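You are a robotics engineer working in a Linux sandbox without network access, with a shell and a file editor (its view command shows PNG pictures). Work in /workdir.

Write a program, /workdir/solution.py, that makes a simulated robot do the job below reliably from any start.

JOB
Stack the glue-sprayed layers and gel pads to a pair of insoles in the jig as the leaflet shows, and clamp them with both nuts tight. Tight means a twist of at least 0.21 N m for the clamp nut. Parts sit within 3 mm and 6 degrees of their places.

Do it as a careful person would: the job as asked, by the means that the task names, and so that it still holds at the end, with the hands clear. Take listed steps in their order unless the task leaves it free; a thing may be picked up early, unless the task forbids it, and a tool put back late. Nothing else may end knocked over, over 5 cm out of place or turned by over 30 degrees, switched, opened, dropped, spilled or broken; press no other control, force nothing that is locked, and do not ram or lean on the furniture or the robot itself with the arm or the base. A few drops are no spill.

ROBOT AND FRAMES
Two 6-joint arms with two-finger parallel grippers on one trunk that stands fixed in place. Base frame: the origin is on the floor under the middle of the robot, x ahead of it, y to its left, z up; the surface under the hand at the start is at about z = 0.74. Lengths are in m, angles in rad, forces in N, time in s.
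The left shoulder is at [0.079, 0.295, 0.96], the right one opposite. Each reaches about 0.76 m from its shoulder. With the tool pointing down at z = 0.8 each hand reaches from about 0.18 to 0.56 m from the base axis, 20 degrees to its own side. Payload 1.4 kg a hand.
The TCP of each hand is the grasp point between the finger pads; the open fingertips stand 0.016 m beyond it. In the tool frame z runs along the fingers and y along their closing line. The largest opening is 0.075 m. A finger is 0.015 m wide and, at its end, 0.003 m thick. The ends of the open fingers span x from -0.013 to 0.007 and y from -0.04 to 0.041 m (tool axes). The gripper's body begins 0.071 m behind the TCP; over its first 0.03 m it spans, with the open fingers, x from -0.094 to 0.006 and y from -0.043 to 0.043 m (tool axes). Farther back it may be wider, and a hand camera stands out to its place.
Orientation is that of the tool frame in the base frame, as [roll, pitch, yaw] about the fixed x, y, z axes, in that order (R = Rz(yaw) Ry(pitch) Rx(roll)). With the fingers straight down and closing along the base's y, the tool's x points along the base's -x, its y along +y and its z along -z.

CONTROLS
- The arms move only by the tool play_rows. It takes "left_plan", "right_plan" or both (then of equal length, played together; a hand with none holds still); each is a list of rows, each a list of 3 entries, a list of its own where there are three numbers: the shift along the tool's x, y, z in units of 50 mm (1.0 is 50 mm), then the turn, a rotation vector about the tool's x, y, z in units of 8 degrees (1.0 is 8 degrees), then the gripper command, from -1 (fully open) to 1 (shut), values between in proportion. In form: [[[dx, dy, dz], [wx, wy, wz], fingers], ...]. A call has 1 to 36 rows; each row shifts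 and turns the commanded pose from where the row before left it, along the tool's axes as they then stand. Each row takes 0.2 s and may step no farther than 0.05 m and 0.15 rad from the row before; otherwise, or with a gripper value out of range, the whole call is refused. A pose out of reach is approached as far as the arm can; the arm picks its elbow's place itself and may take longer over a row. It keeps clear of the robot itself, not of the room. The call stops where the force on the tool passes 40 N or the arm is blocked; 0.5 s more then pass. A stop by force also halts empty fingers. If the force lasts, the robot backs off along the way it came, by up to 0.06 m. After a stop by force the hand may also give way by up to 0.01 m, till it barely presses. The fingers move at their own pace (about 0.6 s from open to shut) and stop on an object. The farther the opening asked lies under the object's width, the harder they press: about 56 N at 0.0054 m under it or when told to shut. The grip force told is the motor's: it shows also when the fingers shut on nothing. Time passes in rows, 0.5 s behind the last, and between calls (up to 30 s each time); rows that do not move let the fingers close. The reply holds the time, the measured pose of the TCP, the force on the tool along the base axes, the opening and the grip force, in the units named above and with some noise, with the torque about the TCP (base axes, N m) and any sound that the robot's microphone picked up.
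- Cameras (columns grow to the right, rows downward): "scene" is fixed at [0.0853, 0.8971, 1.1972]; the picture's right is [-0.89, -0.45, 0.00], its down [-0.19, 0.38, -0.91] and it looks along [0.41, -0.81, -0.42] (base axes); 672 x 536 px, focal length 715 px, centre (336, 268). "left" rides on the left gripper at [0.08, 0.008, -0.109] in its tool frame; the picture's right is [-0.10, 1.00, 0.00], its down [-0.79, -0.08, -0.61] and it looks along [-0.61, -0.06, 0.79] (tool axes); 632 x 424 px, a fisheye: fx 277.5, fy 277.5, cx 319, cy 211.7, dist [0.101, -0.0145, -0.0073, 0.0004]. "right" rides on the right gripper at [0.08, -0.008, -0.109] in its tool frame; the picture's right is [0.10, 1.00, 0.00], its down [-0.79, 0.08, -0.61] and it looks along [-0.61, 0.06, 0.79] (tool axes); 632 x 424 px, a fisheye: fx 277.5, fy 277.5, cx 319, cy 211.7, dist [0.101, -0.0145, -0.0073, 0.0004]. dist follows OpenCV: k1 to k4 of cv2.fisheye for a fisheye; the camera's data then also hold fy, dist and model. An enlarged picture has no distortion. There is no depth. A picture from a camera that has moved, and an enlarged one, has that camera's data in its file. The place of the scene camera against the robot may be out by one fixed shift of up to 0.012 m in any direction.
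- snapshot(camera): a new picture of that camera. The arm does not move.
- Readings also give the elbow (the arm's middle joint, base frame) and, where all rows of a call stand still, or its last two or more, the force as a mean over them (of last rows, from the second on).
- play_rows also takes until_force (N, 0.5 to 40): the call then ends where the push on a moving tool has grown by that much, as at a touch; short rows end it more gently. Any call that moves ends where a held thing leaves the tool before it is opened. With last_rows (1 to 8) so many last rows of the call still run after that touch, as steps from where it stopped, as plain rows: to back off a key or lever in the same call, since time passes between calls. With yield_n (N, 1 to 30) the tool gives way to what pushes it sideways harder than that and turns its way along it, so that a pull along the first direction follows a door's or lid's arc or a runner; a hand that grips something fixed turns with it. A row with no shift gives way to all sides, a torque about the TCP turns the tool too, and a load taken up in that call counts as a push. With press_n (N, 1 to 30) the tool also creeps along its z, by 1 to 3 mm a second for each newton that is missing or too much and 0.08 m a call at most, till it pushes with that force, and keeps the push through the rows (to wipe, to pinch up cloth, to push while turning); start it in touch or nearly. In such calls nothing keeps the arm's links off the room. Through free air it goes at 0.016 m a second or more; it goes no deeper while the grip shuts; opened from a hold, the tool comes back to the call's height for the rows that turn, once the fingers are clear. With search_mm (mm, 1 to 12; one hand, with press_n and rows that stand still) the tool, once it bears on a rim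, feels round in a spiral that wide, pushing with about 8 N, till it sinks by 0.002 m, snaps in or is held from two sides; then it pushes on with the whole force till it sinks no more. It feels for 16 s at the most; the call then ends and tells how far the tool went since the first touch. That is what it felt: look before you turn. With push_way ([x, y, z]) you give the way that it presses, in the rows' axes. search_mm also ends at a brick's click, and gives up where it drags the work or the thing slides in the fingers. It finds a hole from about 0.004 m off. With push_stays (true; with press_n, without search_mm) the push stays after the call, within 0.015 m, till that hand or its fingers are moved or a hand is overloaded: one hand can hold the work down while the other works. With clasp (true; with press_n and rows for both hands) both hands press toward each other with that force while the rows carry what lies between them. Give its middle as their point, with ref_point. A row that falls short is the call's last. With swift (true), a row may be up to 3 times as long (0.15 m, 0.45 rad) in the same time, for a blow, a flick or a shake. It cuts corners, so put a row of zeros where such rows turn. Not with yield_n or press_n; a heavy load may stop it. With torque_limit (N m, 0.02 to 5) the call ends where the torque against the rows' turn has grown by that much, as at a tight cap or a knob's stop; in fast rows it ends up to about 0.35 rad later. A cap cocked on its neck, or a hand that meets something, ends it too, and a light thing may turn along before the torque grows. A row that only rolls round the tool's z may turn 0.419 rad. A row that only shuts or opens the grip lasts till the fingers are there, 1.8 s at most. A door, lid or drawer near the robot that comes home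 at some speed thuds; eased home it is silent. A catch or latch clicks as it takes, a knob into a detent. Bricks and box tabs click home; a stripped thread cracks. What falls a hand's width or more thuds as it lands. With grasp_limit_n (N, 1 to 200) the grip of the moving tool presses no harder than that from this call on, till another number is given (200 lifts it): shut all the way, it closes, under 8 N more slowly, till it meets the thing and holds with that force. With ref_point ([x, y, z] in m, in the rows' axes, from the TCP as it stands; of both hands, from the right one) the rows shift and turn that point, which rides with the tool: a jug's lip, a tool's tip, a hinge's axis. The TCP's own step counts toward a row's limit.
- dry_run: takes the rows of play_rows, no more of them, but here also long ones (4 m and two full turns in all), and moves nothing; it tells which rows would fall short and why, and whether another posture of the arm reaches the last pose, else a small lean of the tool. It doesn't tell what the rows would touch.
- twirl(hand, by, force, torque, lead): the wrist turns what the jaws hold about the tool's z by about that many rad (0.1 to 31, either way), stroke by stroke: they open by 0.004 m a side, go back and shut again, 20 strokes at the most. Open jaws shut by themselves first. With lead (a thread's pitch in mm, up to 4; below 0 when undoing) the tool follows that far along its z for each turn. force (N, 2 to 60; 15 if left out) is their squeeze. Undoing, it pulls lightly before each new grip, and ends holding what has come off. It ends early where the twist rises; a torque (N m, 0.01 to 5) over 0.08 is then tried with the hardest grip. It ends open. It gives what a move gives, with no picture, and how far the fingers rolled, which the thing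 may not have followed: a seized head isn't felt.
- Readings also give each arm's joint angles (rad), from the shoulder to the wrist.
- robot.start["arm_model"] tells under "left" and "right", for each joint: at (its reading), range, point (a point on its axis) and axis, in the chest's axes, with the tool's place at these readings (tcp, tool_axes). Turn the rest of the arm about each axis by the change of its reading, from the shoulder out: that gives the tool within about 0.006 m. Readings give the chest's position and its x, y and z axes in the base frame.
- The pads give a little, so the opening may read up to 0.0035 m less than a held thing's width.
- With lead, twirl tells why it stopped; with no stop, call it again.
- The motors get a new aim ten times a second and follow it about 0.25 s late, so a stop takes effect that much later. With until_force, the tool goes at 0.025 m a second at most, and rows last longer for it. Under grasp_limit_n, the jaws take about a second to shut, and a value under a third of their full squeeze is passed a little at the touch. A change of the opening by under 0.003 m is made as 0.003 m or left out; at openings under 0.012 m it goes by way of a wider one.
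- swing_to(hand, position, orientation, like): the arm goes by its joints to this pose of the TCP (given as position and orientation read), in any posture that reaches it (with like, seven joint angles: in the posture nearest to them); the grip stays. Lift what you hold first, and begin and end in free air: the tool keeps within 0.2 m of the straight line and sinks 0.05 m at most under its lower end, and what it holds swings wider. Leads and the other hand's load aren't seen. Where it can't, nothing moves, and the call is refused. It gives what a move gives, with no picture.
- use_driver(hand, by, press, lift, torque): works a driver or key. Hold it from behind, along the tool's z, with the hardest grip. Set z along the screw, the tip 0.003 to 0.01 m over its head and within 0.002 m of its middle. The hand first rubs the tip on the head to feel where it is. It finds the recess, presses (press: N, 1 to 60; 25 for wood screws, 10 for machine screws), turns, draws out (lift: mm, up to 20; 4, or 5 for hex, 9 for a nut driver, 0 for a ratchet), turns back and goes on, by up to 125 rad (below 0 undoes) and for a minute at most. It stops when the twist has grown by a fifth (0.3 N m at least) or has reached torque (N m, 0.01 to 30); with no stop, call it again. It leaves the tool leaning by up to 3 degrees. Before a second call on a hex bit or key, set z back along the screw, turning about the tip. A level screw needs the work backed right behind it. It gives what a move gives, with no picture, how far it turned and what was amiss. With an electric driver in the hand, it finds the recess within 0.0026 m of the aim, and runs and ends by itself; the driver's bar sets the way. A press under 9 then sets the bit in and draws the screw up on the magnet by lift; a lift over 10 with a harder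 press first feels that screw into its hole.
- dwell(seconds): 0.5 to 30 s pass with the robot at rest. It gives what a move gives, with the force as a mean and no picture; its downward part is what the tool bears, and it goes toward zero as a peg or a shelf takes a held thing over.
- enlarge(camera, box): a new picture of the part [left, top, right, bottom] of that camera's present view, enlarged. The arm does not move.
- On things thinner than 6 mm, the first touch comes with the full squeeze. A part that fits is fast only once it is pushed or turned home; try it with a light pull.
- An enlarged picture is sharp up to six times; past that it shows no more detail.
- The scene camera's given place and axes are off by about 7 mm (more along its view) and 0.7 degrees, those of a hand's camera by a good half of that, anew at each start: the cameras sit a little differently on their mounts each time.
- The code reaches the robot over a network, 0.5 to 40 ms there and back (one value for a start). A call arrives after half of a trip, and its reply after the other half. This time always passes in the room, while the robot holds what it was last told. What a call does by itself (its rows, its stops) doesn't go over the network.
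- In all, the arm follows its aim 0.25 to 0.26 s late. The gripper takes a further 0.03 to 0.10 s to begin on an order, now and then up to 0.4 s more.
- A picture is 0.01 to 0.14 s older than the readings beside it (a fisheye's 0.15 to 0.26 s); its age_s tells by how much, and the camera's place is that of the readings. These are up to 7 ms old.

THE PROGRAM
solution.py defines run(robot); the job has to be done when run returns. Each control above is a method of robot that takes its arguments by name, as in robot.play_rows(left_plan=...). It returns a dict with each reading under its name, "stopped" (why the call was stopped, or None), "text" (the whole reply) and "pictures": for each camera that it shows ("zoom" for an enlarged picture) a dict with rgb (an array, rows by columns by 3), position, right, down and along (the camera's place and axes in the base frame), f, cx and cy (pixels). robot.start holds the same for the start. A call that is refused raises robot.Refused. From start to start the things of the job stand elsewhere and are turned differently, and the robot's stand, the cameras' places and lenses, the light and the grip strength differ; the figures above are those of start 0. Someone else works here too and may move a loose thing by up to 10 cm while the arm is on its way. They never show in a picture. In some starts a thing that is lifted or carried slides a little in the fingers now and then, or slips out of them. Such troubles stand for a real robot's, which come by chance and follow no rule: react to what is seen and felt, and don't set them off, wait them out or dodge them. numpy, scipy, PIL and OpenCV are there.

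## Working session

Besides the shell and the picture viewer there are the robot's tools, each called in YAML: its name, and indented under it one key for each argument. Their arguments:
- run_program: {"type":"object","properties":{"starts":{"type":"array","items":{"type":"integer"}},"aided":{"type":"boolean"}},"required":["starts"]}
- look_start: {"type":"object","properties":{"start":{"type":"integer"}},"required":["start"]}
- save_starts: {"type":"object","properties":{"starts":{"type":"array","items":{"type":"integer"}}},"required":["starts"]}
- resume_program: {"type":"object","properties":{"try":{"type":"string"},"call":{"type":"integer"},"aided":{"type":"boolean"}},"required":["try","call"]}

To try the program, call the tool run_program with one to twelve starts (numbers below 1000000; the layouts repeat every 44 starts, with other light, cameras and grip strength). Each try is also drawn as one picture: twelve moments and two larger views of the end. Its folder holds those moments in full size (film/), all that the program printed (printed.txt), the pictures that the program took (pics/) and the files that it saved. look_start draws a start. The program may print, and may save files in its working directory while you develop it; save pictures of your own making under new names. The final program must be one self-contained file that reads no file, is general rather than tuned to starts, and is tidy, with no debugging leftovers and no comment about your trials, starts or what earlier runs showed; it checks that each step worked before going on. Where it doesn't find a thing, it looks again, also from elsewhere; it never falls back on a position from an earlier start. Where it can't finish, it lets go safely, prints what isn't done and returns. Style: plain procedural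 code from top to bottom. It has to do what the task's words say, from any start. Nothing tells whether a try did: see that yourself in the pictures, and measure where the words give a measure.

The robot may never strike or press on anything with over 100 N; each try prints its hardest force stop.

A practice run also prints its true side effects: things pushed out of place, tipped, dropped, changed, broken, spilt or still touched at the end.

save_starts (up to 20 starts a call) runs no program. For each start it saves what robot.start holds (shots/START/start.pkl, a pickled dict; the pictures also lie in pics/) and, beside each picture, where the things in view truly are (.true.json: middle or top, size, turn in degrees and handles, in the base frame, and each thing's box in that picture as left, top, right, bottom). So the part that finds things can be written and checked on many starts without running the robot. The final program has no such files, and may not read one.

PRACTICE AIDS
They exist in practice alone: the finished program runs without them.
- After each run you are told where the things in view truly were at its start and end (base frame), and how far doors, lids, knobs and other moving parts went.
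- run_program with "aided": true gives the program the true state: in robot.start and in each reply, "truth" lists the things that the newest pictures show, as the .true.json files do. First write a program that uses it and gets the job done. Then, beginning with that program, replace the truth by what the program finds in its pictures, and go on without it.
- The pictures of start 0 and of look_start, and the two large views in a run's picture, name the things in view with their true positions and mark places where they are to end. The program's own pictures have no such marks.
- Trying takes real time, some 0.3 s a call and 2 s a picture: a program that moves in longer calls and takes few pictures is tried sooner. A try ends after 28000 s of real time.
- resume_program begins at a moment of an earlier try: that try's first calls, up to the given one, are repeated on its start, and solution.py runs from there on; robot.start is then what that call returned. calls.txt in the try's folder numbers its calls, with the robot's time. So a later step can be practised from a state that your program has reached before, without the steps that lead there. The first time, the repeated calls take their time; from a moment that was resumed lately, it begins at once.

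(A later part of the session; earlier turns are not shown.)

run_program:
  starts: [1,12,13,16,20,27,33,0,4,18,9,15]
  aided: true

```text
start 1: the program ran to its end; ended at 1459 s after 786 calls; force stops 0; side effects: none; picture: runs/048_start1/film.png
truly, at the start (base frame, m): lay-up jig middle [0.595, 0.01, 0.772], turned -90.0 degrees; left-foot fibre board middle [0.629, 0.226, 0.758], turned -85.0 degrees; left-foot cut-out foam layer middle [0.621, 0.326, 0.759], turned -85.0 degrees; left-foot top cover middle [0.612, 0.426, 0.758], turned -85.0 degrees; left-foot press block middle [0.464, 0.257, 0.756], turned 5.0 degrees; heel gel pad middle [0.483, 0.433, 0.758], turned -85.0 degrees; arch gel pad middle [0.414, 0.438, 0.758], turned -85.0 degrees; ball gel pad middle [0.414, 0.387, 0.758], turned -85.0 degrees; toe gel pad middle [0.484, 0.386, 0.758], turned -85.0 degrees; right-foot fibre board middle [0.621, -0.191, 0.758], turned -90.0 degrees; right-foot cut-out foam layer middle [0.621, -0.291, 0.759], turned -90.0 degrees; right-foot top cover middle [0.621, -0.391, 0.758], turned -90.0 degrees; right-foot press block middle [0.459, -0.236, 0.756], turned 180.0 degrees; heel gel pad middle [0.493, -0.41, 0.758], turned -90.0 degrees; arch gel pad middle [0.425, -0.42, 0.758], turned -90.0 degrees; ball gel pad middle [0.42, -0.37, 0.758], turned -90.0 degrees
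truly, at the end (base frame, m): lay-up jig middle [0.495, 0.01, 0.772], turned -90.0 degrees; left-foot fibre board middle [0.495, 0.062, 0.755], turned -91.0 degrees; left-foot cut-out foam layer middle [0.494, 0.062, 0.759], turned -90.0 degrees; left-foot top cover middle [0.495, 0.063, 0.763], turned -90.0 degrees; left-foot press block middle [0.494, 0.063, 0.772], turned -90.0 degrees; right-foot fibre board middle [0.496, -0.042, 0.755], turned -90.0 degrees; right-foot cut-out foam layer middle [0.494, -0.042, 0.759], turned -90.0 degrees; right-foot top cover middle [0.494, -0.043, 0.763], turned -90.0 degrees; right-foot press block middle [0.494, -0.042, 0.772], turned -90.0 degrees; clamp bar middle [0.494, 0.01, 0.783], turned -90.0 degrees; clamp nut middle [0.494, 0.113, 0.795], turned 120.0 degrees; clamp nut middle [0.495, -0.093, 0.795], turned -135.0 degrees; right-foot layer board middle [0.555, -0.285, 0.748], turned -90.0 degrees; left-foot layer board middle [0.555, 0.314, 0.748], turned -85.0 degrees; work t-shirt middle [0.753, 0.631, 0.788], its own corners (two of the hem, then the upper outer ends) [[0.761, 0.537, 0.748], [0.734, 0.642, 0.746], [0.882, 0.551, 0.756], [0.693, 0.562, 0.745]], the middle of its top edge [0.785, 0.742, 0.748], 12% lying open
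Trying again: the fingers missed the right toe
The insoles are laid up and both nuts are tight.

start 12: the program ran to its end; ended at 1004 s after 488 calls; force stops 0; side effects: none; picture: runs/048_start12/film.png
truly, at the start (base frame, m): lay-up jig middle [0.595, -0.04, 0.772], turned -90.0 degrees; left-foot fibre board middle [0.627, 0.172, 0.758], turned -87.0 degrees; left-foot cut-out foam layer middle [0.621, 0.271, 0.759], turned -87.0 degrees; left-foot top cover middle [0.615, 0.371, 0.758], turned -87.0 degrees; left-foot press block middle [0.462, 0.207, 0.756], turned 3.0 degrees; heel gel pad middle [0.486, 0.383, 0.758], turned -87.0 degrees; arch gel pad middle [0.418, 0.389, 0.758], turned -87.0 degrees; ball gel pad middle [0.415, 0.339, 0.758], turned -87.0 degrees; toe gel pad middle [0.486, 0.336, 0.758], turned -87.0 degrees; right-foot fibre board middle [0.601, -0.255, 0.758], turned -87.0 degrees; right-foot cut-out foam layer middle [0.606, -0.355, 0.759], turned -87.0 degrees; right-foot top cover middle [0.61, -0.455, 0.758], turned -87.0 degrees; right-foot press block middle [0.441, -0.307, 0.756], turned -177.0 degrees; heel gel pad middle [0.483, -0.48, 0.758], turned -87.0 degrees; arch gel pad middle [0.415, -0.493, 0.758], turned -87.0 degrees; ball gel pad middle [0.408, -0.443, 0.758], turned -87.0 degrees
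truly, at the end (base frame, m): lay-up jig middle [0.486, -0.041, 0.772], turned -90.0 degrees; left-foot fibre board middle [0.486, 0.012, 0.755], turned -90.0 degrees; left-foot cut-out foam layer middle [0.486, 0.012, 0.759], turned -90.0 degrees; left-foot top cover middle [0.487, 0.012, 0.763], turned -91.0 degrees; left-foot press block middle [0.486, 0.012, 0.772], turned -90.0 degrees; right-foot fibre board middle [0.485, -0.093, 0.755], turned -90.0 degrees; right-foot cut-out foam layer middle [0.486, -0.092, 0.759], turned -90.0 degrees; right-foot top cover middle [0.486, -0.093, 0.763], turned -90.0 degrees; right-foot press block middle [0.486, -0.093, 0.772], turned -90.0 degrees; clamp bar middle [0.486, -0.04, 0.783], turned -90.0 degrees; clamp nut middle [0.425, 0.131, 0.761], turned 154.0 degrees; clamp nut middle [0.415, -0.565, 0.748], turned -21.0 degrees; right-foot layer board middle [0.539, -0.352, 0.748], turned -87.0 degrees; left-foot layer board middle [0.555, 0.262, 0.748], turned -87.0 degrees; work t-shirt middle [0.753, 0.581, 0.788], its own corners (two of the hem, then the upper outer ends) [[0.761, 0.487, 0.748], [0.733, 0.592, 0.746], [0.882, 0.501, 0.756], [0.693, 0.512, 0.745]], the middle of its top edge [0.785, 0.692, 0.748], 12% lying open
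Trying again: stopped in row 9 (left hand): the held thing left the tool; the commanded pose is now the measured one
Trying again: the right block isn't where it was
Trying again: stopped in row 8 (left hand): the held thing left the tool; the commanded pose is now the measured one
Trying again: the left hand can't reach the left nut
Trying again: the left hand can't reach the left nut
Trying again: the left hand can't reach the left nut
Trying again: the left hand can't reach the left nut
Trying again: the left hand can't reach the left nut
Trying again: the left hand can't reach the left nut
Trying again: the left hand can't reach the left nut
Trying again: the left hand can't reach the left nut
Trying again: the left hand can't reach the left nut
Not done: the left nut isn't in place

start 13: the program ran to its end; ended at 1112 s after 591 calls; force stops 0; side effects: none; picture: runs/048_start13/film.png
truly, at the start (base frame, m): lay-up jig middle [0.495, 0.01, 0.772], turned -90.0 degrees; left-foot fibre board middle [0.517, 0.208, 0.758], turned -89.0 degrees; left-foot cut-out foam layer middle [0.516, 0.308, 0.759], turned -89.0 degrees; left-foot top cover middle [0.514, 0.408, 0.758], turned -89.0 degrees; left-foot press block middle [0.354, 0.251, 0.756], turned 1.0 degrees; heel gel pad middle [0.386, 0.426, 0.758], turned -89.0 degrees; arch gel pad middle [0.318, 0.435, 0.758], turned -89.0 degrees; ball gel pad middle [0.313, 0.385, 0.758], turned -89.0 degrees; toe gel pad middle [0.383, 0.379, 0.758], turned -89.0 degrees; right-foot fibre board middle [0.511, -0.189, 0.758], turned -90.0 degrees; right-foot cut-out foam layer middle [0.511, -0.289, 0.759], turned -90.0 degrees; right-foot top cover middle [0.51, -0.389, 0.758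], turned -90.0 degrees; right-foot press block middle [0.348, -0.232, 0.756], turned 180.0 degrees; heel gel pad middle [0.382, -0.407, 0.758], turned -90.0 degrees; arch gel pad middle [0.313, -0.417, 0.758], turned -90.0 degrees; ball gel pad middle [0.309, -0.367, 0.758], turned -90.0 degrees
truly, at the end (base frame, m): lay-up jig middle [0.495, 0.01, 0.772], turned -90.0 degrees; left-foot fibre board middle [0.494, 0.062, 0.755], turned -90.0 degrees; left-foot cut-out foam layer middle [0.495, 0.063, 0.759], turned -90.0 degrees; left-foot top cover middle [0.496, 0.063, 0.763], turned -90.0 degrees; left-foot press block middle [0.494, 0.062, 0.772], turned -90.0 degrees; right-foot fibre board middle [0.494, -0.042, 0.755], turned -90.0 degrees; right-foot cut-out foam layer middle [0.494, -0.043, 0.759], turned -90.0 degrees; right-foot top cover middle [0.494, -0.042, 0.763], turned -90.0 degrees; right-foot press block middle [0.495, -0.043, 0.772], turned -90.0 degrees; clamp bar middle [0.494, 0.01, 0.783], turned -90.0 degrees; clamp nut middle [0.495, 0.113, 0.796], turned -2.0 degrees; clamp nut middle [0.284, -0.076, 0.752], turned 148.0 degrees; right-foot layer board middle [0.444, -0.282, 0.748], turned -90.0 degrees; left-foot layer board middle [0.449, 0.301, 0.748], turned -89.0 degrees; work t-shirt middle [0.652, 0.632, 0.788], its own corners (two of the hem, then the upper outer ends) [[0.661, 0.538, 0.748], [0.633, 0.642, 0.746], [0.781, 0.551, 0.756], [0.593, 0.563, 0.745]], the middle of its top edge [0.685, 0.742, 0.748], 12% lying open
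Trying again: the arm fell short of a pose
Trying again: the arm fell short of a pose
Trying again: the arm fell short of a pose
Trying again: the arm fell short of a pose
Trying again: the arm fell short of a pose
Trying again: the arm fell short of a pose
Trying again: the arm fell short of a pose
Trying again: the arm fell short of a pose
Trying again: the arm fell short of a pose
Trying again: the arm fell short of a pose
Not done: the right nut isn't in place

start 16: the program ran to its end; ended at 1741 s after 901 calls; force stops 0; side effects: none; picture: runs/048_start16/film.png
truly, at the start (base frame, m): lay-up jig middle [0.576, 0.01, 0.772], turned 176.0 degrees; left-foot fibre board middle [0.616, 0.214, 0.758], turned -90.0 degrees; left-foot cut-out foam layer middle [0.616, 0.314, 0.759], turned -90.0 degrees; left-foot top cover middle [0.617, 0.414, 0.758], turned -90.0 degrees; left-foot press block middle [0.453, 0.259, 0.756], turned 0.0 degrees; heel gel pad middle [0.489, 0.434, 0.758], turned -90.0 degrees; arch gel pad middle [0.421, 0.444, 0.758], turned -90.0 degrees; ball gel pad middle [0.415, 0.394, 0.758], turned -90.0 degrees; toe gel pad middle [0.485, 0.387, 0.758], turned -90.0 degrees; right-foot fibre board middle [0.621, -0.191, 0.758], turned -90.0 degrees; right-foot cut-out foam layer middle [0.621, -0.291, 0.759], turned -90.0 degrees; right-foot top cover middle [0.621, -0.391, 0.758], turned -90.0 degrees; right-foot press block middle [0.459, -0.236, 0.756], turned 180.0 degrees; heel gel pad middle [0.493, -0.41, 0.758], turned -90.0 degrees; arch gel pad middle [0.425, -0.42, 0.758], turned -90.0 degrees; ball gel pad middle [0.42, -0.37, 0.758], turned -90.0 degrees
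truly, at the end (base frame, m): lay-up jig middle [0.411, 0.005, 0.771], turned 176.0 degrees; left-foot fibre board middle [0.462, 0.0, 0.755], turned 177.0 degrees; left-foot cut-out foam layer middle [0.463, 0.001, 0.759], turned 176.0 degrees; left-foot top cover middle [0.464, 0.002, 0.763], turned 176.0 degrees; left-foot press block middle [0.464, 0.002, 0.771], turned 176.0 degrees; right-foot fibre board middle [0.359, 0.008, 0.754], turned 176.0 degrees; right-foot cut-out foam layer middle [0.358, 0.007, 0.757], turned 177.0 degrees; right-foot top cover middle [0.358, 0.009, 0.761], turned 176.0 degrees; right-foot press block middle [0.359, 0.009, 0.77], turned 176.0 degrees; clamp bar middle [0.41, 0.004, 0.782], turned 176.0 degrees; clamp nut middle [0.308, 0.012, 0.792], turned 2.0 degrees; clamp nut middle [0.513, -0.003, 0.795], turned 118.0 degrees; left-foot layer board middle [0.55, 0.308, 0.748], turned -90.0 degrees; right-foot layer board middle [0.555, -0.285, 0.748], turned -90.0 degrees; work t-shirt middle [0.753, 0.631, 0.788], its own corners (two of the hem, then the upper outer ends) [[0.761, 0.537, 0.748], [0.734, 0.642, 0.746], [0.882, 0.551, 0.756], [0.693, 0.562, 0.745]], the middle of its top edge [0.785, 0.742, 0.748], 12% lying open
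Trying again: the fingers missed the right nut on its stud
The insoles are laid up and both nuts are tight.

start 20: the program ran to its end; ended at 2070 s after 1024 calls; force stops 0; side effects: none; picture: runs/048_start20/film.png
truly, at the start (base frame, m): lay-up jig middle [0.465, -0.09, 0.772], turned 91.0 degrees; left-foot fibre board middle [0.522, 0.127, 0.758], turned -87.0 degrees; left-foot cut-out foam layer middle [0.517, 0.226, 0.759], turned -87.0 degrees; left-foot top cover middle [0.511, 0.326, 0.758], turned -87.0 degrees; left-foot press block middle [0.357, 0.162, 0.756], turned 3.0 degrees; heel gel pad middle [0.382, 0.338, 0.758], turned -87.0 degrees; arch gel pad middle [0.314, 0.345, 0.758], turned -87.0 degrees; ball gel pad middle [0.311, 0.294, 0.758], turned -87.0 degrees; toe gel pad middle [0.382, 0.291, 0.758], turned -87.0 degrees; right-foot fibre board middle [0.506, -0.31, 0.758], turned -91.0 degrees; right-foot cut-out foam layer middle [0.504, -0.41, 0.759], turned -91.0 degrees; right-foot top cover middle [0.502, -0.51, 0.758], turned -91.0 degrees; right-foot press block middle [0.342, -0.352, 0.756], turned 179.0 degrees; heel gel pad middle [0.373, -0.527, 0.758], turned -91.0 degrees; arch gel pad middle [0.305, -0.536, 0.758], turned -91.0 degrees; ball gel pad middle [0.301, -0.485, 0.758], turned -91.0 degrees
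truly, at the end (base frame, m): lay-up jig middle [0.349, -0.087, 0.772], turned 90.0 degrees; left-foot fibre board middle [0.349, -0.139, 0.755], turned 90.0 degrees; left-foot cut-out foam layer middle [0.348, -0.138, 0.759], turned 90.0 degrees; left-foot top cover middle [0.349, -0.14, 0.763], turned 91.0 degrees; left-foot press block middle [0.349, -0.138, 0.772], turned 91.0 degrees; right-foot fibre board middle [0.349, -0.035, 0.755], turned 90.0 degrees; right-foot cut-out foam layer middle [0.347, -0.036, 0.759], turned 90.0 degrees; right-foot top cover middle [0.349, -0.034, 0.763], turned 90.0 degrees; right-foot press block middle [0.348, -0.034, 0.772], turned 90.0 degrees; clamp bar middle [0.349, -0.086, 0.783], turned -90.0 degrees; clamp nut middle [0.348, 0.016, 0.795], turned -133.0 degrees; clamp nut middle [0.35, -0.19, 0.795], turned 83.0 degrees; right-foot layer board middle [0.438, -0.403, 0.748], turned -91.0 degrees; left-foot layer board middle [0.451, 0.217, 0.748], turned -87.0 degrees; work t-shirt middle [0.653, 0.531, 0.788], its own corners (two of the hem, then the upper outer ends) [[0.661, 0.437, 0.748], [0.633, 0.542, 0.746], [0.782, 0.451, 0.756], [0.593, 0.463, 0.745]], the middle of its top edge [0.685, 0.642, 0.748], 12% lying open
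Trying again: stopped in row 11 (left hand): the held thing left the tool; the commanded pose is now the measured one
Trying again: stopped in row 8 (right hand): the held thing left the tool; the commanded pose is now the measured one
Trying again: stopped in row 9 (left hand): the held thing left the tool; the commanded pose is now the measured one
Trying again: stopped in row 10 (left hand): the held thing left the tool; the commanded pose is now the measured one
Trying again: stopped in row 10 (right hand): the held thing left the tool; the commanded pose is now the measured one
Trying again: the arm fell short of a pose
Trying again: the arm fell short of a pose
Trying again: the arm fell short of a pose
Trying again: stopped in row 4 (right hand): the held thing left the tool; the commanded pose is now the measured one
The insoles are laid up and both nuts are tight.

start 27: the program ran to its end; ended at 1399 s after 749 calls; force stops 0; side effects: none; picture: runs/048_start27/film.png
truly, at the start (base frame, m): lay-up jig middle [0.595, -0.09, 0.772], turned -90.0 degrees; left-foot fibre board middle [0.625, 0.133, 0.758], turned -85.0 degrees; left-foot cut-out foam layer middle [0.617, 0.233, 0.759], turned -85.0 degrees; left-foot top cover middle [0.609, 0.333, 0.758], turned -85.0 degrees; left-foot press block middle [0.459, 0.164, 0.756], turned 5.0 degrees; heel gel pad middle [0.479, 0.341, 0.758], turned -85.0 degrees; arch gel pad middle [0.41, 0.346, 0.758], turned -85.0 degrees; ball gel pad middle [0.41, 0.295, 0.758], turned -85.0 degrees; toe gel pad middle [0.48, 0.294, 0.758], turned -85.0 degrees; right-foot fibre board middle [0.618, -0.293, 0.758], turned -90.0 degrees; right-foot cut-out foam layer middle [0.618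, -0.393, 0.759], turned -90.0 degrees; right-foot top cover middle [0.618, -0.493, 0.758], turned -90.0 degrees; right-foot press block middle [0.455, -0.337, 0.756], turned 180.0 degrees; heel gel pad middle [0.489, -0.512, 0.758], turned -90.0 degrees; arch gel pad middle [0.421, -0.521, 0.758], turned -90.0 degrees; ball gel pad middle [0.416, -0.471, 0.758], turned -90.0 degrees
truly, at the end (base frame, m): lay-up jig middle [0.465, -0.092, 0.772], turned -90.0 degrees; left-foot fibre board middle [0.466, -0.04, 0.755], turned -91.0 degrees; left-foot cut-out foam layer middle [0.465, -0.04, 0.759], turned -90.0 degrees; left-foot top cover middle [0.465, -0.04, 0.763], turned -90.0 degrees; left-foot press block middle [0.466, -0.039, 0.772], turned -91.0 degrees; right-foot fibre board middle [0.465, -0.144, 0.755], turned -90.0 degrees; right-foot cut-out foam layer middle [0.464, -0.145, 0.759], turned -91.0 degrees; right-foot top cover middle [0.466, -0.145, 0.763], turned -90.0 degrees; right-foot press block middle [0.465, -0.145, 0.772], turned -90.0 degrees; clamp bar middle [0.465, -0.091, 0.783], turned -91.0 degrees; clamp nut middle [0.466, 0.011, 0.795], turned 56.0 degrees; clamp nut middle [0.465, -0.195, 0.795], turned -130.0 degrees; left-foot layer board middle [0.551, 0.222, 0.748], turned -85.0 degrees; right-foot layer board middle [0.551, -0.387, 0.748], turned -90.0 degrees; work t-shirt middle [0.753, 0.531, 0.788], its own corners (two of the hem, then the upper outer ends) [[0.761, 0.437, 0.748], [0.733, 0.542, 0.746], [0.882, 0.451, 0.756], [0.693, 0.462, 0.745]], the middle of its top edge [0.785, 0.642, 0.748], 12% lying open
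The insoles are laid up and both nuts are tight.

start 33: the program ran to its end; ended at 1718 s after 924 calls; force stops 0; side effects: none; picture: runs/048_start33/film.png
truly, at the start (base frame, m): lay-up jig middle [0.645, -0.04, 0.772], turned -90.0 degrees; left-foot fibre board middle [0.699, 0.163, 0.758], turned -89.0 degrees; left-foot cut-out foam layer middle [0.698, 0.263, 0.759], turned -89.0 degrees; left-foot top cover middle [0.696, 0.363, 0.758], turned -89.0 degrees; left-foot press block middle [0.536, 0.205, 0.756], turned 1.0 degrees; heel gel pad middle [0.568, 0.38, 0.758], turned -89.0 degrees; arch gel pad middle [0.499, 0.389, 0.758], turned -89.0 degrees; ball gel pad middle [0.495, 0.339, 0.758], turned -89.0 degrees; toe gel pad middle [0.565, 0.333, 0.758], turned -89.0 degrees; right-foot fibre board middle [0.672, -0.257, 0.758], turned -89.0 degrees; right-foot cut-out foam layer middle [0.673, -0.357, 0.759], turned -89.0 degrees; right-foot top cover middle [0.674, -0.457, 0.758], turned -89.0 degrees; right-foot press block middle [0.509, -0.303, 0.756], turned -179.0 degrees; heel gel pad middle [0.545, -0.478, 0.758], turned -89.0 degrees; arch gel pad middle [0.478, -0.488, 0.758], turned -89.0 degrees; ball gel pad middle [0.472, -0.438, 0.758], turned -89.0 degrees
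truly, at the end (base frame, m): lay-up jig middle [0.514, -0.042, 0.772], turned -91.0 degrees; left-foot fibre board middle [0.515, 0.01, 0.755], turned -90.0 degrees; left-foot cut-out foam layer middle [0.514, 0.01, 0.759], turned -91.0 degrees; left-foot top cover middle [0.514, 0.011, 0.763], turned -90.0 degrees; left-foot press block middle [0.516, 0.011, 0.772], turned -91.0 degrees; right-foot fibre board middle [0.515, -0.094, 0.755], turned -91.0 degrees; right-foot cut-out foam layer middle [0.514, -0.095, 0.759], turned -91.0 degrees; right-foot top cover middle [0.515, -0.094, 0.763], turned -91.0 degrees; right-foot press block middle [0.513, -0.094, 0.772], turned -91.0 degrees; clamp bar middle [0.515, -0.042, 0.783], turned -91.0 degrees; clamp nut middle [0.515, 0.061, 0.795], turned 168.0 degrees; clamp nut middle [0.513, -0.145, 0.795], turned -59.0 degrees; right-foot layer board middle [0.606, -0.352, 0.748], turned -89.0 degrees; left-foot layer board middle [0.631, 0.256, 0.748], turned -89.0 degrees; work t-shirt middle [0.803, 0.581, 0.788], its own corners (two of the hem, then the upper outer ends) [[0.811, 0.487, 0.748], [0.783, 0.592, 0.746], [0.932, 0.501, 0.756], [0.743, 0.512, 0.745]], the middle of its top edge [0.835, 0.692, 0.748], 12% lying open; lay-up leaflet middle [0.919, -0.146, 0.873], turned -90.0 degrees
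Trying again: the left toe doesn't lie flush in its cut-out
Trying again: the left toe doesn't lie flush in its cut-out
Trying again: the fingers missed the left toe
The insoles are laid up and both nuts are tight.

start 0: the program ran to its end; ended at 1481 s after 790 calls; force stops 0; side effects: none; picture: runs/048_start0/film.png
truly, at the start (base frame, m): lay-up jig middle [0.545, 0.06, 0.772], turned -90.0 degrees; left-foot fibre board middle [0.565, 0.264, 0.758], turned -88.0 degrees; left-foot cut-out foam layer middle [0.561, 0.364, 0.759], turned -88.0 degrees; left-foot top cover middle [0.557, 0.464, 0.758], turned -88.0 degrees; left-foot press block middle [0.401, 0.302, 0.756], turned 2.0 degrees; heel gel pad middle [0.428, 0.478, 0.758], turned -88.0 degrees; arch gel pad middle [0.36, 0.485, 0.758], turned -88.0 degrees; ball gel pad middle [0.357, 0.435, 0.758], turned -88.0 degrees; toe gel pad middle [0.427, 0.43, 0.758], turned -88.0 degrees; right-foot fibre board middle [0.571, -0.141, 0.758], turned -90.0 degrees; right-foot cut-out foam layer middle [0.571, -0.241, 0.759], turned -90.0 degrees; right-foot top cover middle [0.571, -0.341, 0.758], turned -90.0 degrees; right-foot press block middle [0.391, -0.177, 0.756], turned -170.0 degrees; heel gel pad middle [0.443, -0.36, 0.758], turned -90.0 degrees; arch gel pad middle [0.375, -0.37, 0.758], turned -90.0 degrees; ball gel pad middle [0.37, -0.32, 0.758], turned -90.0 degrees
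truly, at the end (base frame, m): lay-up jig middle [0.465, 0.06, 0.772], turned -90.0 degrees; left-foot fibre board middle [0.464, 0.114, 0.755], turned -90.0 degrees; left-foot cut-out foam layer middle [0.464, 0.113, 0.759], turned -89.0 degrees; left-foot top cover middle [0.464, 0.113, 0.763], turned -90.0 degrees; left-foot press block middle [0.465, 0.113, 0.772], turned -90.0 degrees; right-foot fibre board middle [0.465, 0.008, 0.755], turned -90.0 degrees; right-foot cut-out foam layer middle [0.465, 0.009, 0.759], turned -90.0 degrees; right-foot top cover middle [0.465, 0.008, 0.763], turned -90.0 degrees; right-foot press block middle [0.465, 0.007, 0.772], turned -90.0 degrees; clamp bar middle [0.464, 0.061, 0.783], turned -90.0 degrees; clamp nut middle [0.465, 0.163, 0.795], turned -91.0 degrees; clamp nut middle [0.465, -0.043, 0.794], turned -129.0 degrees; left-foot layer board middle [0.495, 0.355, 0.748], turned -88.0 degrees; right-foot layer board middle [0.505, -0.235, 0.748], turned -90.0 degrees; work t-shirt middle [0.702, 0.682, 0.788], its own corners (two of the hem, then the upper outer ends) [[0.711, 0.588, 0.748], [0.683, 0.692, 0.746], [0.831, 0.601, 0.756], [0.643, 0.613, 0.745]], the middle of its top edge [0.735, 0.792, 0.748], 12% lying open
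The insoles are laid up and both nuts are tight.

start 4: the program ran to its end; ended at 1415 s after 752 calls; force stops 0; side effects: none; picture: runs/048_start4/film.png
truly, at the start (base frame, m): lay-up jig middle [0.545, 0.01, 0.772], turned -90.0 degrees; left-foot fibre board middle [0.59, 0.214, 0.758], turned -88.0 degrees; left-foot cut-out foam layer middle [0.587, 0.314, 0.759], turned -88.0 degrees; left-foot top cover middle [0.584, 0.414, 0.758], turned -88.0 degrees; left-foot press block middle [0.426, 0.253, 0.756], turned 2.0 degrees; heel gel pad middle [0.455, 0.428, 0.758], turned -88.0 degrees; arch gel pad middle [0.386, 0.436, 0.758], turned -88.0 degrees; ball gel pad middle [0.383, 0.386, 0.758], turned -88.0 degrees; toe gel pad middle [0.453, 0.381, 0.758], turned -88.0 degrees; right-foot fibre board middle [0.568, -0.206, 0.758], turned -94.0 degrees; right-foot cut-out foam layer middle [0.562, -0.305, 0.759], turned -94.0 degrees; right-foot top cover middle [0.556, -0.405, 0.758], turned -94.0 degrees; right-foot press block middle [0.403, -0.24, 0.756], turned 176.0 degrees; heel gel pad middle [0.426, -0.416, 0.758], turned -94.0 degrees; arch gel pad middle [0.358, -0.422, 0.758], turned -94.0 degrees; ball gel pad middle [0.356, -0.372, 0.758], turned -94.0 degrees
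truly, at the end (base frame, m): lay-up jig middle [0.514, 0.011, 0.772], turned -91.0 degrees; left-foot fibre board middle [0.514, 0.063, 0.755], turned -90.0 degrees; left-foot cut-out foam layer middle [0.514, 0.064, 0.759], turned -90.0 degrees; left-foot top cover middle [0.515, 0.064, 0.763], turned -91.0 degrees; left-foot press block middle [0.513, 0.063, 0.772], turned -91.0 degrees; right-foot fibre board middle [0.514, -0.042, 0.755], turned -90.0 degrees; right-foot cut-out foam layer middle [0.514, -0.042, 0.759], turned -90.0 degrees; right-foot top cover middle [0.515, -0.041, 0.763], turned -90.0 degrees; right-foot press block middle [0.514, -0.041, 0.772], turned -90.0 degrees; clamp bar middle [0.514, 0.011, 0.783], turned -90.0 degrees; clamp nut middle [0.515, 0.114, 0.795], turned 122.0 degrees; clamp nut middle [0.513, -0.092, 0.794], turned 56.0 degrees; left-foot layer board middle [0.521, 0.305, 0.748], turned -88.0 degrees; right-foot layer board middle [0.496, -0.295, 0.748], turned -94.0 degrees; work t-shirt middle [0.703, 0.631, 0.788], its own corners (two of the hem, then the upper outer ends) [[0.711, 0.537, 0.748], [0.684, 0.642, 0.746], [0.832, 0.551, 0.756], [0.643, 0.563, 0.745]], the middle of its top edge [0.735, 0.742, 0.748], 12% lying open
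The insoles are laid up and both nuts are tight.

start 18: the program ran to its end; ended at 1558 s after 873 calls; force stops 0; side effects: none; picture: runs/048_start18/film.png
truly, at the start (base frame, m): lay-up jig middle [0.645, -0.04, 0.772], turned -90.0 degrees; left-foot fibre board middle [0.67, 0.165, 0.758], turned -88.0 degrees; left-foot cut-out foam layer middle [0.666, 0.265, 0.759], turned -88.0 degrees; left-foot top cover middle [0.663, 0.365, 0.758], turned -88.0 degrees; left-foot press block middle [0.506, 0.203, 0.756], turned 2.0 degrees; heel gel pad middle [0.534, 0.379, 0.758], turned -88.0 degrees; arch gel pad middle [0.465, 0.387, 0.758], turned -88.0 degrees; ball gel pad middle [0.462, 0.337, 0.758], turned -88.0 degrees; toe gel pad middle [0.532, 0.332, 0.758], turned -88.0 degrees; right-foot fibre board middle [0.671, -0.241, 0.758], turned -90.0 degrees; right-foot cut-out foam layer middle [0.671, -0.341, 0.759], turned -90.0 degrees; right-foot top cover middle [0.671, -0.441, 0.758], turned -90.0 degrees; right-foot press block middle [0.509, -0.286, 0.756], turned 180.0 degrees; heel gel pad middle [0.543, -0.46, 0.758], turned -90.0 degrees; arch gel pad middle [0.475, -0.47, 0.758], turned -90.0 degrees; ball gel pad middle [0.47, -0.42, 0.758], turned -90.0 degrees
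truly, at the end (base frame, m): lay-up jig middle [0.514, -0.035, 0.772], turned -91.0 degrees; left-foot fibre board middle [0.515, 0.017, 0.755], turned -91.0 degrees; left-foot cut-out foam layer middle [0.514, 0.018, 0.759], turned -91.0 degrees; left-foot top cover middle [0.516, 0.018, 0.763], turned -92.0 degrees; left-foot press block middle [0.515, 0.018, 0.772], turned -92.0 degrees; right-foot fibre board middle [0.513, -0.088, 0.755], turned -91.0 degrees; right-foot cut-out foam layer middle [0.514, -0.087, 0.759], turned -91.0 degrees; right-foot top cover middle [0.514, -0.088, 0.763], turned -91.0 degrees; right-foot press block middle [0.513, -0.088, 0.772], turned -91.0 degrees; clamp bar middle [0.514, -0.035, 0.783], turned -91.0 degrees; clamp nut middle [0.516, 0.068, 0.795], turned -44.0 degrees; clamp nut middle [0.511, -0.138, 0.794], turned -168.0 degrees; right-foot layer board middle [0.605, -0.335, 0.748], turned -90.0 degrees; left-foot layer board middle [0.6, 0.256, 0.748], turned -88.0 degrees; work t-shirt middle [0.803, 0.581, 0.788], its own corners (two of the hem, then the upper outer ends) [[0.811, 0.487, 0.748], [0.783, 0.592, 0.746], [0.932, 0.501, 0.756], [0.743, 0.512, 0.745]], the middle of its top edge [0.835, 0.692, 0.748], 12% lying open
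Trying again: the fingers missed the left heel
The insoles are laid up and both nuts are tight.

start 9: the program ran to its end; ended at 1463 s after 797 calls; force stops 0; side effects: none; picture: runs/048_start9/film.png
truly, at the start (base frame, m): lay-up jig middle [0.595, 0.01, 0.772], turned -90.0 degrees; left-foot fibre board middle [0.635, 0.215, 0.758], turned -87.0 degrees; left-foot cut-out foam layer middle [0.631, 0.315, 0.759], turned -87.0 degrees; left-foot top cover middle [0.626, 0.415, 0.758], turned -87.0 degrees; left-foot press block middle [0.471, 0.252, 0.756], turned 3.0 degrees; heel gel pad middle [0.497, 0.428, 0.758], turned -87.0 degrees; arch gel pad middle [0.428, 0.434, 0.758], turned -87.0 degrees; ball gel pad middle [0.426, 0.384, 0.758], turned -87.0 degrees; toe gel pad middle [0.496, 0.38, 0.758], turned -87.0 degrees; right-foot fibre board middle [0.621, -0.191, 0.758], turned -90.0 degrees; right-foot cut-out foam layer middle [0.621, -0.291, 0.759], turned -90.0 degrees; right-foot top cover middle [0.621, -0.391, 0.758], turned -90.0 degrees; right-foot press block middle [0.459, -0.236, 0.756], turned 180.0 degrees; heel gel pad middle [0.493, -0.41, 0.758], turned -90.0 degrees; arch gel pad middle [0.425, -0.42, 0.758], turned -90.0 degrees; ball gel pad middle [0.42, -0.37, 0.758], turned -90.0 degrees
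truly, at the end (base frame, m): lay-up jig middle [0.516, 0.01, 0.772], turned -90.0 degrees; left-foot fibre board middle [0.516, 0.062, 0.755], turned -90.0 degrees; left-foot cut-out foam layer middle [0.516, 0.063, 0.759], turned -90.0 degrees; left-foot top cover middle [0.517, 0.062, 0.763], turned -91.0 degrees; left-foot press block middle [0.517, 0.062, 0.772], turned -90.0 degrees; right-foot fibre board middle [0.516, -0.041, 0.755], turned -91.0 degrees; right-foot cut-out foam layer middle [0.515, -0.043, 0.759], turned -91.0 degrees; right-foot top cover middle [0.515, -0.042, 0.763], turned -91.0 degrees; right-foot press block middle [0.517, -0.043, 0.772], turned -90.0 degrees; clamp bar middle [0.515, 0.01, 0.783], turned -90.0 degrees; clamp nut middle [0.517, 0.113, 0.795], turned 136.0 degrees; clamp nut middle [0.515, -0.093, 0.795], turned -130.0 degrees; left-foot layer board middle [0.565, 0.306, 0.748], turned -87.0 degrees; right-foot layer board middle [0.555, -0.285, 0.748], turned -90.0 degrees; work t-shirt middle [0.753, 0.631, 0.788], its own corners (two of the hem, then the upper outer ends) [[0.761, 0.537, 0.748], [0.734, 0.642, 0.746], [0.882, 0.551, 0.756], [0.693, 0.562, 0.745]], the middle of its top edge [0.785, 0.742, 0.748], 12% lying open
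The insoles are laid up and both nuts are tight.

start 15: the program ran to its end; ended at 1541 s after 821 calls; force stops 0; side effects: none; picture: runs/048_start15/film.png
truly, at the start (base frame, m): lay-up jig middle [0.495, 0.01, 0.772], turned -90.0 degrees; left-foot fibre board middle [0.543, 0.223, 0.758], turned -86.0 degrees; left-foot cut-out foam layer middle [0.537, 0.323, 0.759], turned -86.0 degrees; left-foot top cover middle [0.531, 0.423, 0.758], turned -86.0 degrees; left-foot press block middle [0.378, 0.257, 0.756], turned 4.0 degrees; heel gel pad middle [0.401, 0.434, 0.758], turned -86.0 degrees; arch gel pad middle [0.333, 0.439, 0.758], turned -86.0 degrees; ball gel pad middle [0.331, 0.389, 0.758], turned -86.0 degrees; toe gel pad middle [0.401, 0.387, 0.758], turned -86.0 degrees; right-foot fibre board middle [0.521, -0.191, 0.758], turned -90.0 degrees; right-foot cut-out foam layer middle [0.521, -0.291, 0.759], turned -90.0 degrees; right-foot top cover middle [0.521, -0.391, 0.758], turned -90.0 degrees; right-foot press block middle [0.359, -0.236, 0.756], turned 180.0 degrees; heel gel pad middle [0.393, -0.41, 0.758], turned -90.0 degrees; arch gel pad middle [0.325, -0.42, 0.758], turned -90.0 degrees; ball gel pad middle [0.32, -0.37, 0.758], turned -90.0 degrees
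truly, at the end (base frame, m): lay-up jig middle [0.482, 0.01, 0.772], turned -90.0 degrees; left-foot fibre board middle [0.481, 0.062, 0.755], turned -90.0 degrees; left-foot cut-out foam layer middle [0.481, 0.062, 0.759], turned -90.0 degrees; left-foot top cover middle [0.481, 0.062, 0.763], turned -90.0 degrees; left-foot press block middle [0.482, 0.062, 0.772], turned -90.0 degrees; right-foot fibre board middle [0.481, -0.042, 0.755], turned -90.0 degrees; right-foot cut-out foam layer middle [0.481, -0.043, 0.759], turned -90.0 degrees; right-foot top cover middle [0.482, -0.043, 0.763], turned -89.0 degrees; right-foot press block middle [0.482, -0.042, 0.772], turned -89.0 degrees; clamp bar middle [0.482, 0.009, 0.783], turned -90.0 degrees; clamp nut middle [0.481, 0.113, 0.795], turned 151.0 degrees; clamp nut middle [0.483, -0.093, 0.795], turned 176.0 degrees; left-foot layer board middle [0.471, 0.313, 0.748], turned -86.0 degrees; right-foot layer board middle [0.455, -0.285, 0.748], turned -90.0 degrees; work t-shirt middle [0.653, 0.631, 0.788], its own corners (two of the hem, then the upper outer ends) [[0.661, 0.537, 0.748], [0.634, 0.642, 0.746], [0.782, 0.551, 0.756], [0.593, 0.563, 0.745]], the middle of its top edge [0.685, 0.742, 0.748], 12% lying open; laundry tub middle [0.675, 0.64, 0.782], turned 0.0 degrees
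Trying again: the left nut hasn't gone down over the stud
The insoles are laid up and both nuts are tight.
```

```bash
cd /workdir && cat /tmp/tr.py; for s in 1 12 13 16 20 27 33 0 4 18 9 15; do echo "== $s"; grep -h "TRUE" runs/048_start$s/log.txt | tail -1 | cut -c1-900; done
```

```text
import glob,re,sys
for name in sys.argv[2:]:
  print(name)
  for f in sorted(glob.glob(f'runs/{sys.argv[1]}_*/log.txt')):
    seq=[];pl='';c=''
    for l in open(f):
        if '] centre' in l: cc=l.split('centre')[1].strip()
        if 'PLACED '+name in l: v=l.split('[')[2].split(']')[0].split();pl=f'{v[0]},{v[1]},{v[5]}';c=cc
        m=re.search(name+r'[+-]1 (\S+)',l) if 'TRUE' in l else None
        if m and (not seq or seq[-1][1]!=m.group(1)): seq.append((' '.join(l.split()[2:4])[:7],m.group(1)))
    if seq: print(' ',f[9:-8],c,pl,' '.join(f'{a}:{b}' for a,b in (seq if len(seq)<3 else [seq[0],seq[-1]])))
== 1
[782] TRUE right nut [0.495, 0.01, 0.772] -90.00 left board+1 0.0,52.0,15,-1,0 | left foam+1 -1.0,52.0,19,0,0 | left cover+1 0.0,53.0,23,0,0 | left block+1 -1.0,53.0,32,0,0 | heel+1 -68.0,44.0,19,1,0 | arch+1 -16.0,51.0,19,0,0 | ball+1 34.0,52.0,19,-1,0 | toe+1 72.0,50.0,19,-1,0 | right board-1 1.0,-52.0,15,0,0 | right foam-1 -1.0,-52.0,19,0,0 | right cover-1 -1.0,-53.0,23,0,0 | right block-1 -1.0,-52.0,32,0,0 | heel-1 -67.0,-44.0,19,0,0 | arch-1 -16.0,-51.0,19,0,0 | ball-1 34.0,-53.0,19,-1,0
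== 12
[458] TRUE bar [0.486, -0.041, 0.772] -90.00 left board+1 0.0,53.0,15,0,0 | left foam+1 0.0,53.0,19,0,0 | left cover+1 1.0,53.0,23,-1,0 | left block+1 0.0,53.0,32,0,0 | heel+1 -66.0,45.0,19,-1,0 | arch+1 -14.0,53.0,19,0,0 | ball+1 36.0,53.0,19,1,0 | toe+1 72.0,52.0,19,-7,0 | right board-1 -1.0,-52.0,15,0,0 | right foam-1 0.0,-51.0,19,0,0 | right cover-1 0.0,-52.0,23,0,0 | right block-1 0.0,-52.0,32,0,0 | heel-1 -66.0,-43.0,19,0,0 | arch-1 -14.0,-51.0,19,0,0 | ball-1 35.0,-52.0,19,2,0
== 13
[514] TRUE left nut [0.495, 0.01, 0.772] -90.00 left board+1 -1.0,52.0,15,0,0 | left foam+1 0.0,53.0,19,0,0 | left cover+1 1.0,53.0,23,0,0 | left block+1 -1.0,52.0,32,0,0 | heel+1 -66.0,46.0,19,-1,0 | arch+1 -14.0,53.0,19,-1,0 | ball+1 36.0,54.0,19,0,0 | toe+1 73.0,52.0,19,2,0 | right board-1 -1.0,-52.0,15,0,0 | right foam-1 -1.0,-53.0,19,0,0 | right cover-1 -1.0,-52.0,23,0,0 | right block-1 0.0,-53.0,32,0,0 | heel-1 -67.0,-45.0,19,0,0 | arch-1 -15.0,-53.0,19,0,0 | ball-1 35.0,-54.0,19,-1,0
== 16
[897] TRUE left nut [0.411, 0.005, 0.771] 176.00 left board+1 1.4,51.2,15,1,1 | left foam+1 0.4,52.2,19,0,1 | left cover+1 -0.7,53.1,23,0,1 | left block+1 -0.7,53.1,31,0,1 | heel+1 -66.2,43.5,19,3,1 | arch+1 -14.7,52.1,19,1,1 | ball+1 35.4,52.6,19,-1,1 | toe+1 72.7,50.2,19,-3,1 | right board-1 0.6,-52.1,14,0,1 | right foam-1 1.7,-53.0,17,1,1 | right cover-1 -0.3,-53.1,21,0,1 | right block-1 -0.4,-52.2,30,0,1 | heel-1 -64.8,-47.6,18,-174,1 | arch-1 -13.3,-53.1,17,-179,1 | ball-1 36.8,-53.6,17,-179,1
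== 20
[1020] TRUE right nut [0.349, -0.087, 0.772] 90.00 left board+1 -0.0,52.0,15,0,0 | left foam+1 1.0,51.0,19,0,0 | left cover+1 -0.0,53.0,23,1,0 | left block+1 -0.0,51.0,32,1,0 | heel+1 -66.0,44.0,19,-183,0 | arch+1 -14.0,51.0,19,-180,0 | ball+1 36.0,52.0,19,-261,0 | toe+1 73.0,51.0,19,-261,0 | right board-1 0.0,-52.0,15,0,0 | right foam-1 2.0,-51.0,19,0,0 | right cover-1 0.0,-53.0,23,0,0 | right block-1 1.0,-53.0,32,0,0 | heel-1 -64.0,-43.0,19,-178,0 | arch-1 -12.0,-51.0,19,-180,0 | ball-1 38.0,-52.0,19,-101,0
== 27
[745] TRUE left nut [0.465, -0.092, 0.772] -90.00 left board+1 1.0,52.0,15,-1,0 | left foam+1 0.0,52.0,19,0,0 | left cover+1 0.0,52.0,23,0,0 | left block+1 1.0,53.0,32,-1,0 | heel+1 -66.0,45.0,19,3,0 | arch+1 -14.0,52.0,19,-1,0 | ball+1 36.0,52.0,19,-1,0 | toe+1 73.0,50.0,19,2,0 | right board-1 0.0,-52.0,15,0,0 | right foam-1 -1.0,-53.0,19,-1,0 | right cover-1 1.0,-53.0,23,0,0 | right block-1 0.0,-53.0,32,0,0 | heel-1 -67.0,-44.0,19,0,0 | arch-1 -15.0,-53.0,19,-1,0 | ball-1 35.0,-54.0,19,-2,0
== 33
[920] TRUE left nut [0.514, -0.042, 0.772] -91.00 left board+1 0.1,52.0,15,1,0 | left foam+1 -0.9,52.0,19,0,0 | left cover+1 -0.9,53.0,23,1,0 | left block+1 1.1,53.0,32,0,0 | heel+1 -66.8,44.8,19,0,0 | arch+1 -14.9,51.7,19,2,0 | ball+1 35.1,52.6,19,3,0 | toe+1 72.1,51.3,19,37,0 | right board-1 1.9,-52.0,15,0,0 | right foam-1 0.9,-53.0,19,0,0 | right cover-1 1.9,-52.0,23,0,0 | right block-1 -0.1,-52.0,32,0,0 | heel-1 -65.2,-45.1,19,-4,0 | arch-1 -13.1,-53.2,19,1,0 | ball-1 36.9,-53.4,19,-2,0
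== 0
[786] TRUE left nut [0.465, 0.06, 0.772] -90.00 left board+1 -1.0,54.0,15,0,0 | left foam+1 -1.0,53.0,19,1,0 | left cover+1 -1.0,53.0,23,0,0 | left block+1 0.0,53.0,32,0,0 | heel+1 -67.0,45.0,19,-6,0 | arch+1 -16.0,53.0,19,0,0 | ball+1 34.0,54.0,19,1,0 | toe+1 71.0,52.0,19,2,0 | right board-1 0.0,-52.0,15,0,0 | right foam-1 0.0,-51.0,19,0,0 | right cover-1 0.0,-52.0,23,0,0 | right block-1 0.0,-53.0,32,0,0 | heel-1 -67.0,-44.0,19,-1,0 | arch-1 -14.0,-51.0,19,1,0 | ball-1 35.0,-52.0,19,-1,0
== 4
[748] TRUE left nut [0.514, 0.011, 0.772] -91.00 left board+1 -0.9,52.0,15,1,0 | left foam+1 -0.9,53.0,19,1,0 | left cover+1 0.1,53.0,23,0,0 | left block+1 -1.9,52.0,32,0,0 | heel+1 -67.8,43.8,19,-2,0 | arch+1 -15.9,51.7,19,1,0 | ball+1 34.1,54.6,19,2,0 | toe+1 71.1,52.2,19,-1,0 | right board-1 0.9,-53.0,15,1,0 | right foam-1 0.9,-53.0,19,1,0 | right cover-1 1.9,-52.0,23,1,0 | right block-1 0.9,-52.0,32,1,0 | heel-1 -65.2,-47.1,19,6,0 | arch-1 -13.1,-54.2,19,2,0 | ball-1 36.9,-53.4,19,-1,0
== 18
[869] TRUE left nut [0.514, -0.035, 0.772] -91.00 left board+1 0.1,52.0,15,0,0 | left foam+1 -0.9,53.0,19,0,0 | left cover+1 1.1,53.0,23,-1,0 | left block+1 0.1,53.0,32,-1,0 | heel+1 -67.8,44.8,19,-18,0 | arch+1 -14.9,52.7,19,0,0 | ball+1 35.1,53.6,19,-1,0 | toe+1 72.1,52.3,19,7,0 | right board-1 -0.1,-53.0,15,0,0 | right foam-1 0.9,-52.0,19,0,0 | right cover-1 0.9,-53.0,23,0,0 | right block-1 -0.1,-53.0,32,0,0 | heel-1 -65.2,-44.1,19,-1,0 | arch-1 -14.1,-51.3,19,1,0 | ball-1 35.9,-53.4,19,0,0
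== 9
[793] TRUE left nut [0.516, 0.01, 0.772] -90.00 left board+1 0.0,52.0,15,0,0 | left foam+1 0.0,53.0,19,0,0 | left cover+1 1.0,52.0,23,-1,0 | left block+1 1.0,52.0,32,0,0 | heel+1 -67.0,46.0,19,3,0 | arch+1 -15.0,53.0,19,0,0 | ball+1 35.0,54.0,19,0,0 | toe+1 72.0,52.0,19,-3,0 | right board-1 0.0,-51.0,15,-1,0 | right foam-1 -1.0,-53.0,19,-1,0 | right cover-1 -1.0,-52.0,23,-1,0 | right block-1 1.0,-53.0,32,0,0 | heel-1 -67.0,-44.0,19,-3,0 | arch-1 -16.0,-52.0,19,-1,0 | ball-1 34.0,-54.0,19,10,0
== 15
[817] TRUE left nut [0.482, 0.01, 0.772] -90.00 left board+1 -1.0,52.0,15,0,0 | left foam+1 -1.0,52.0,19,0,0 | left cover+1 -1.0,52.0,23,0,0 | left block+1 0.0,52.0,32,0,0 | heel+1 -67.0,45.0,19,-1,0 | arch+1 -16.0,52.0,19,0,0 | ball+1 34.0,53.0,19,3,0 | toe+1 71.0,52.0,19,2,0 | right board-1 -1.0,-52.0,15,0,0 | right foam-1 -1.0,-53.0,19,0,0 | right cover-1 0.0,-53.0,23,1,0 | right block-1 0.0,-52.0,32,1,0 | heel-1 -67.0,-45.0,19,0,0 | arch-1 -15.0,-53.0,19,0,0 | ball-1 35.0,-54.0,19,0,0
```

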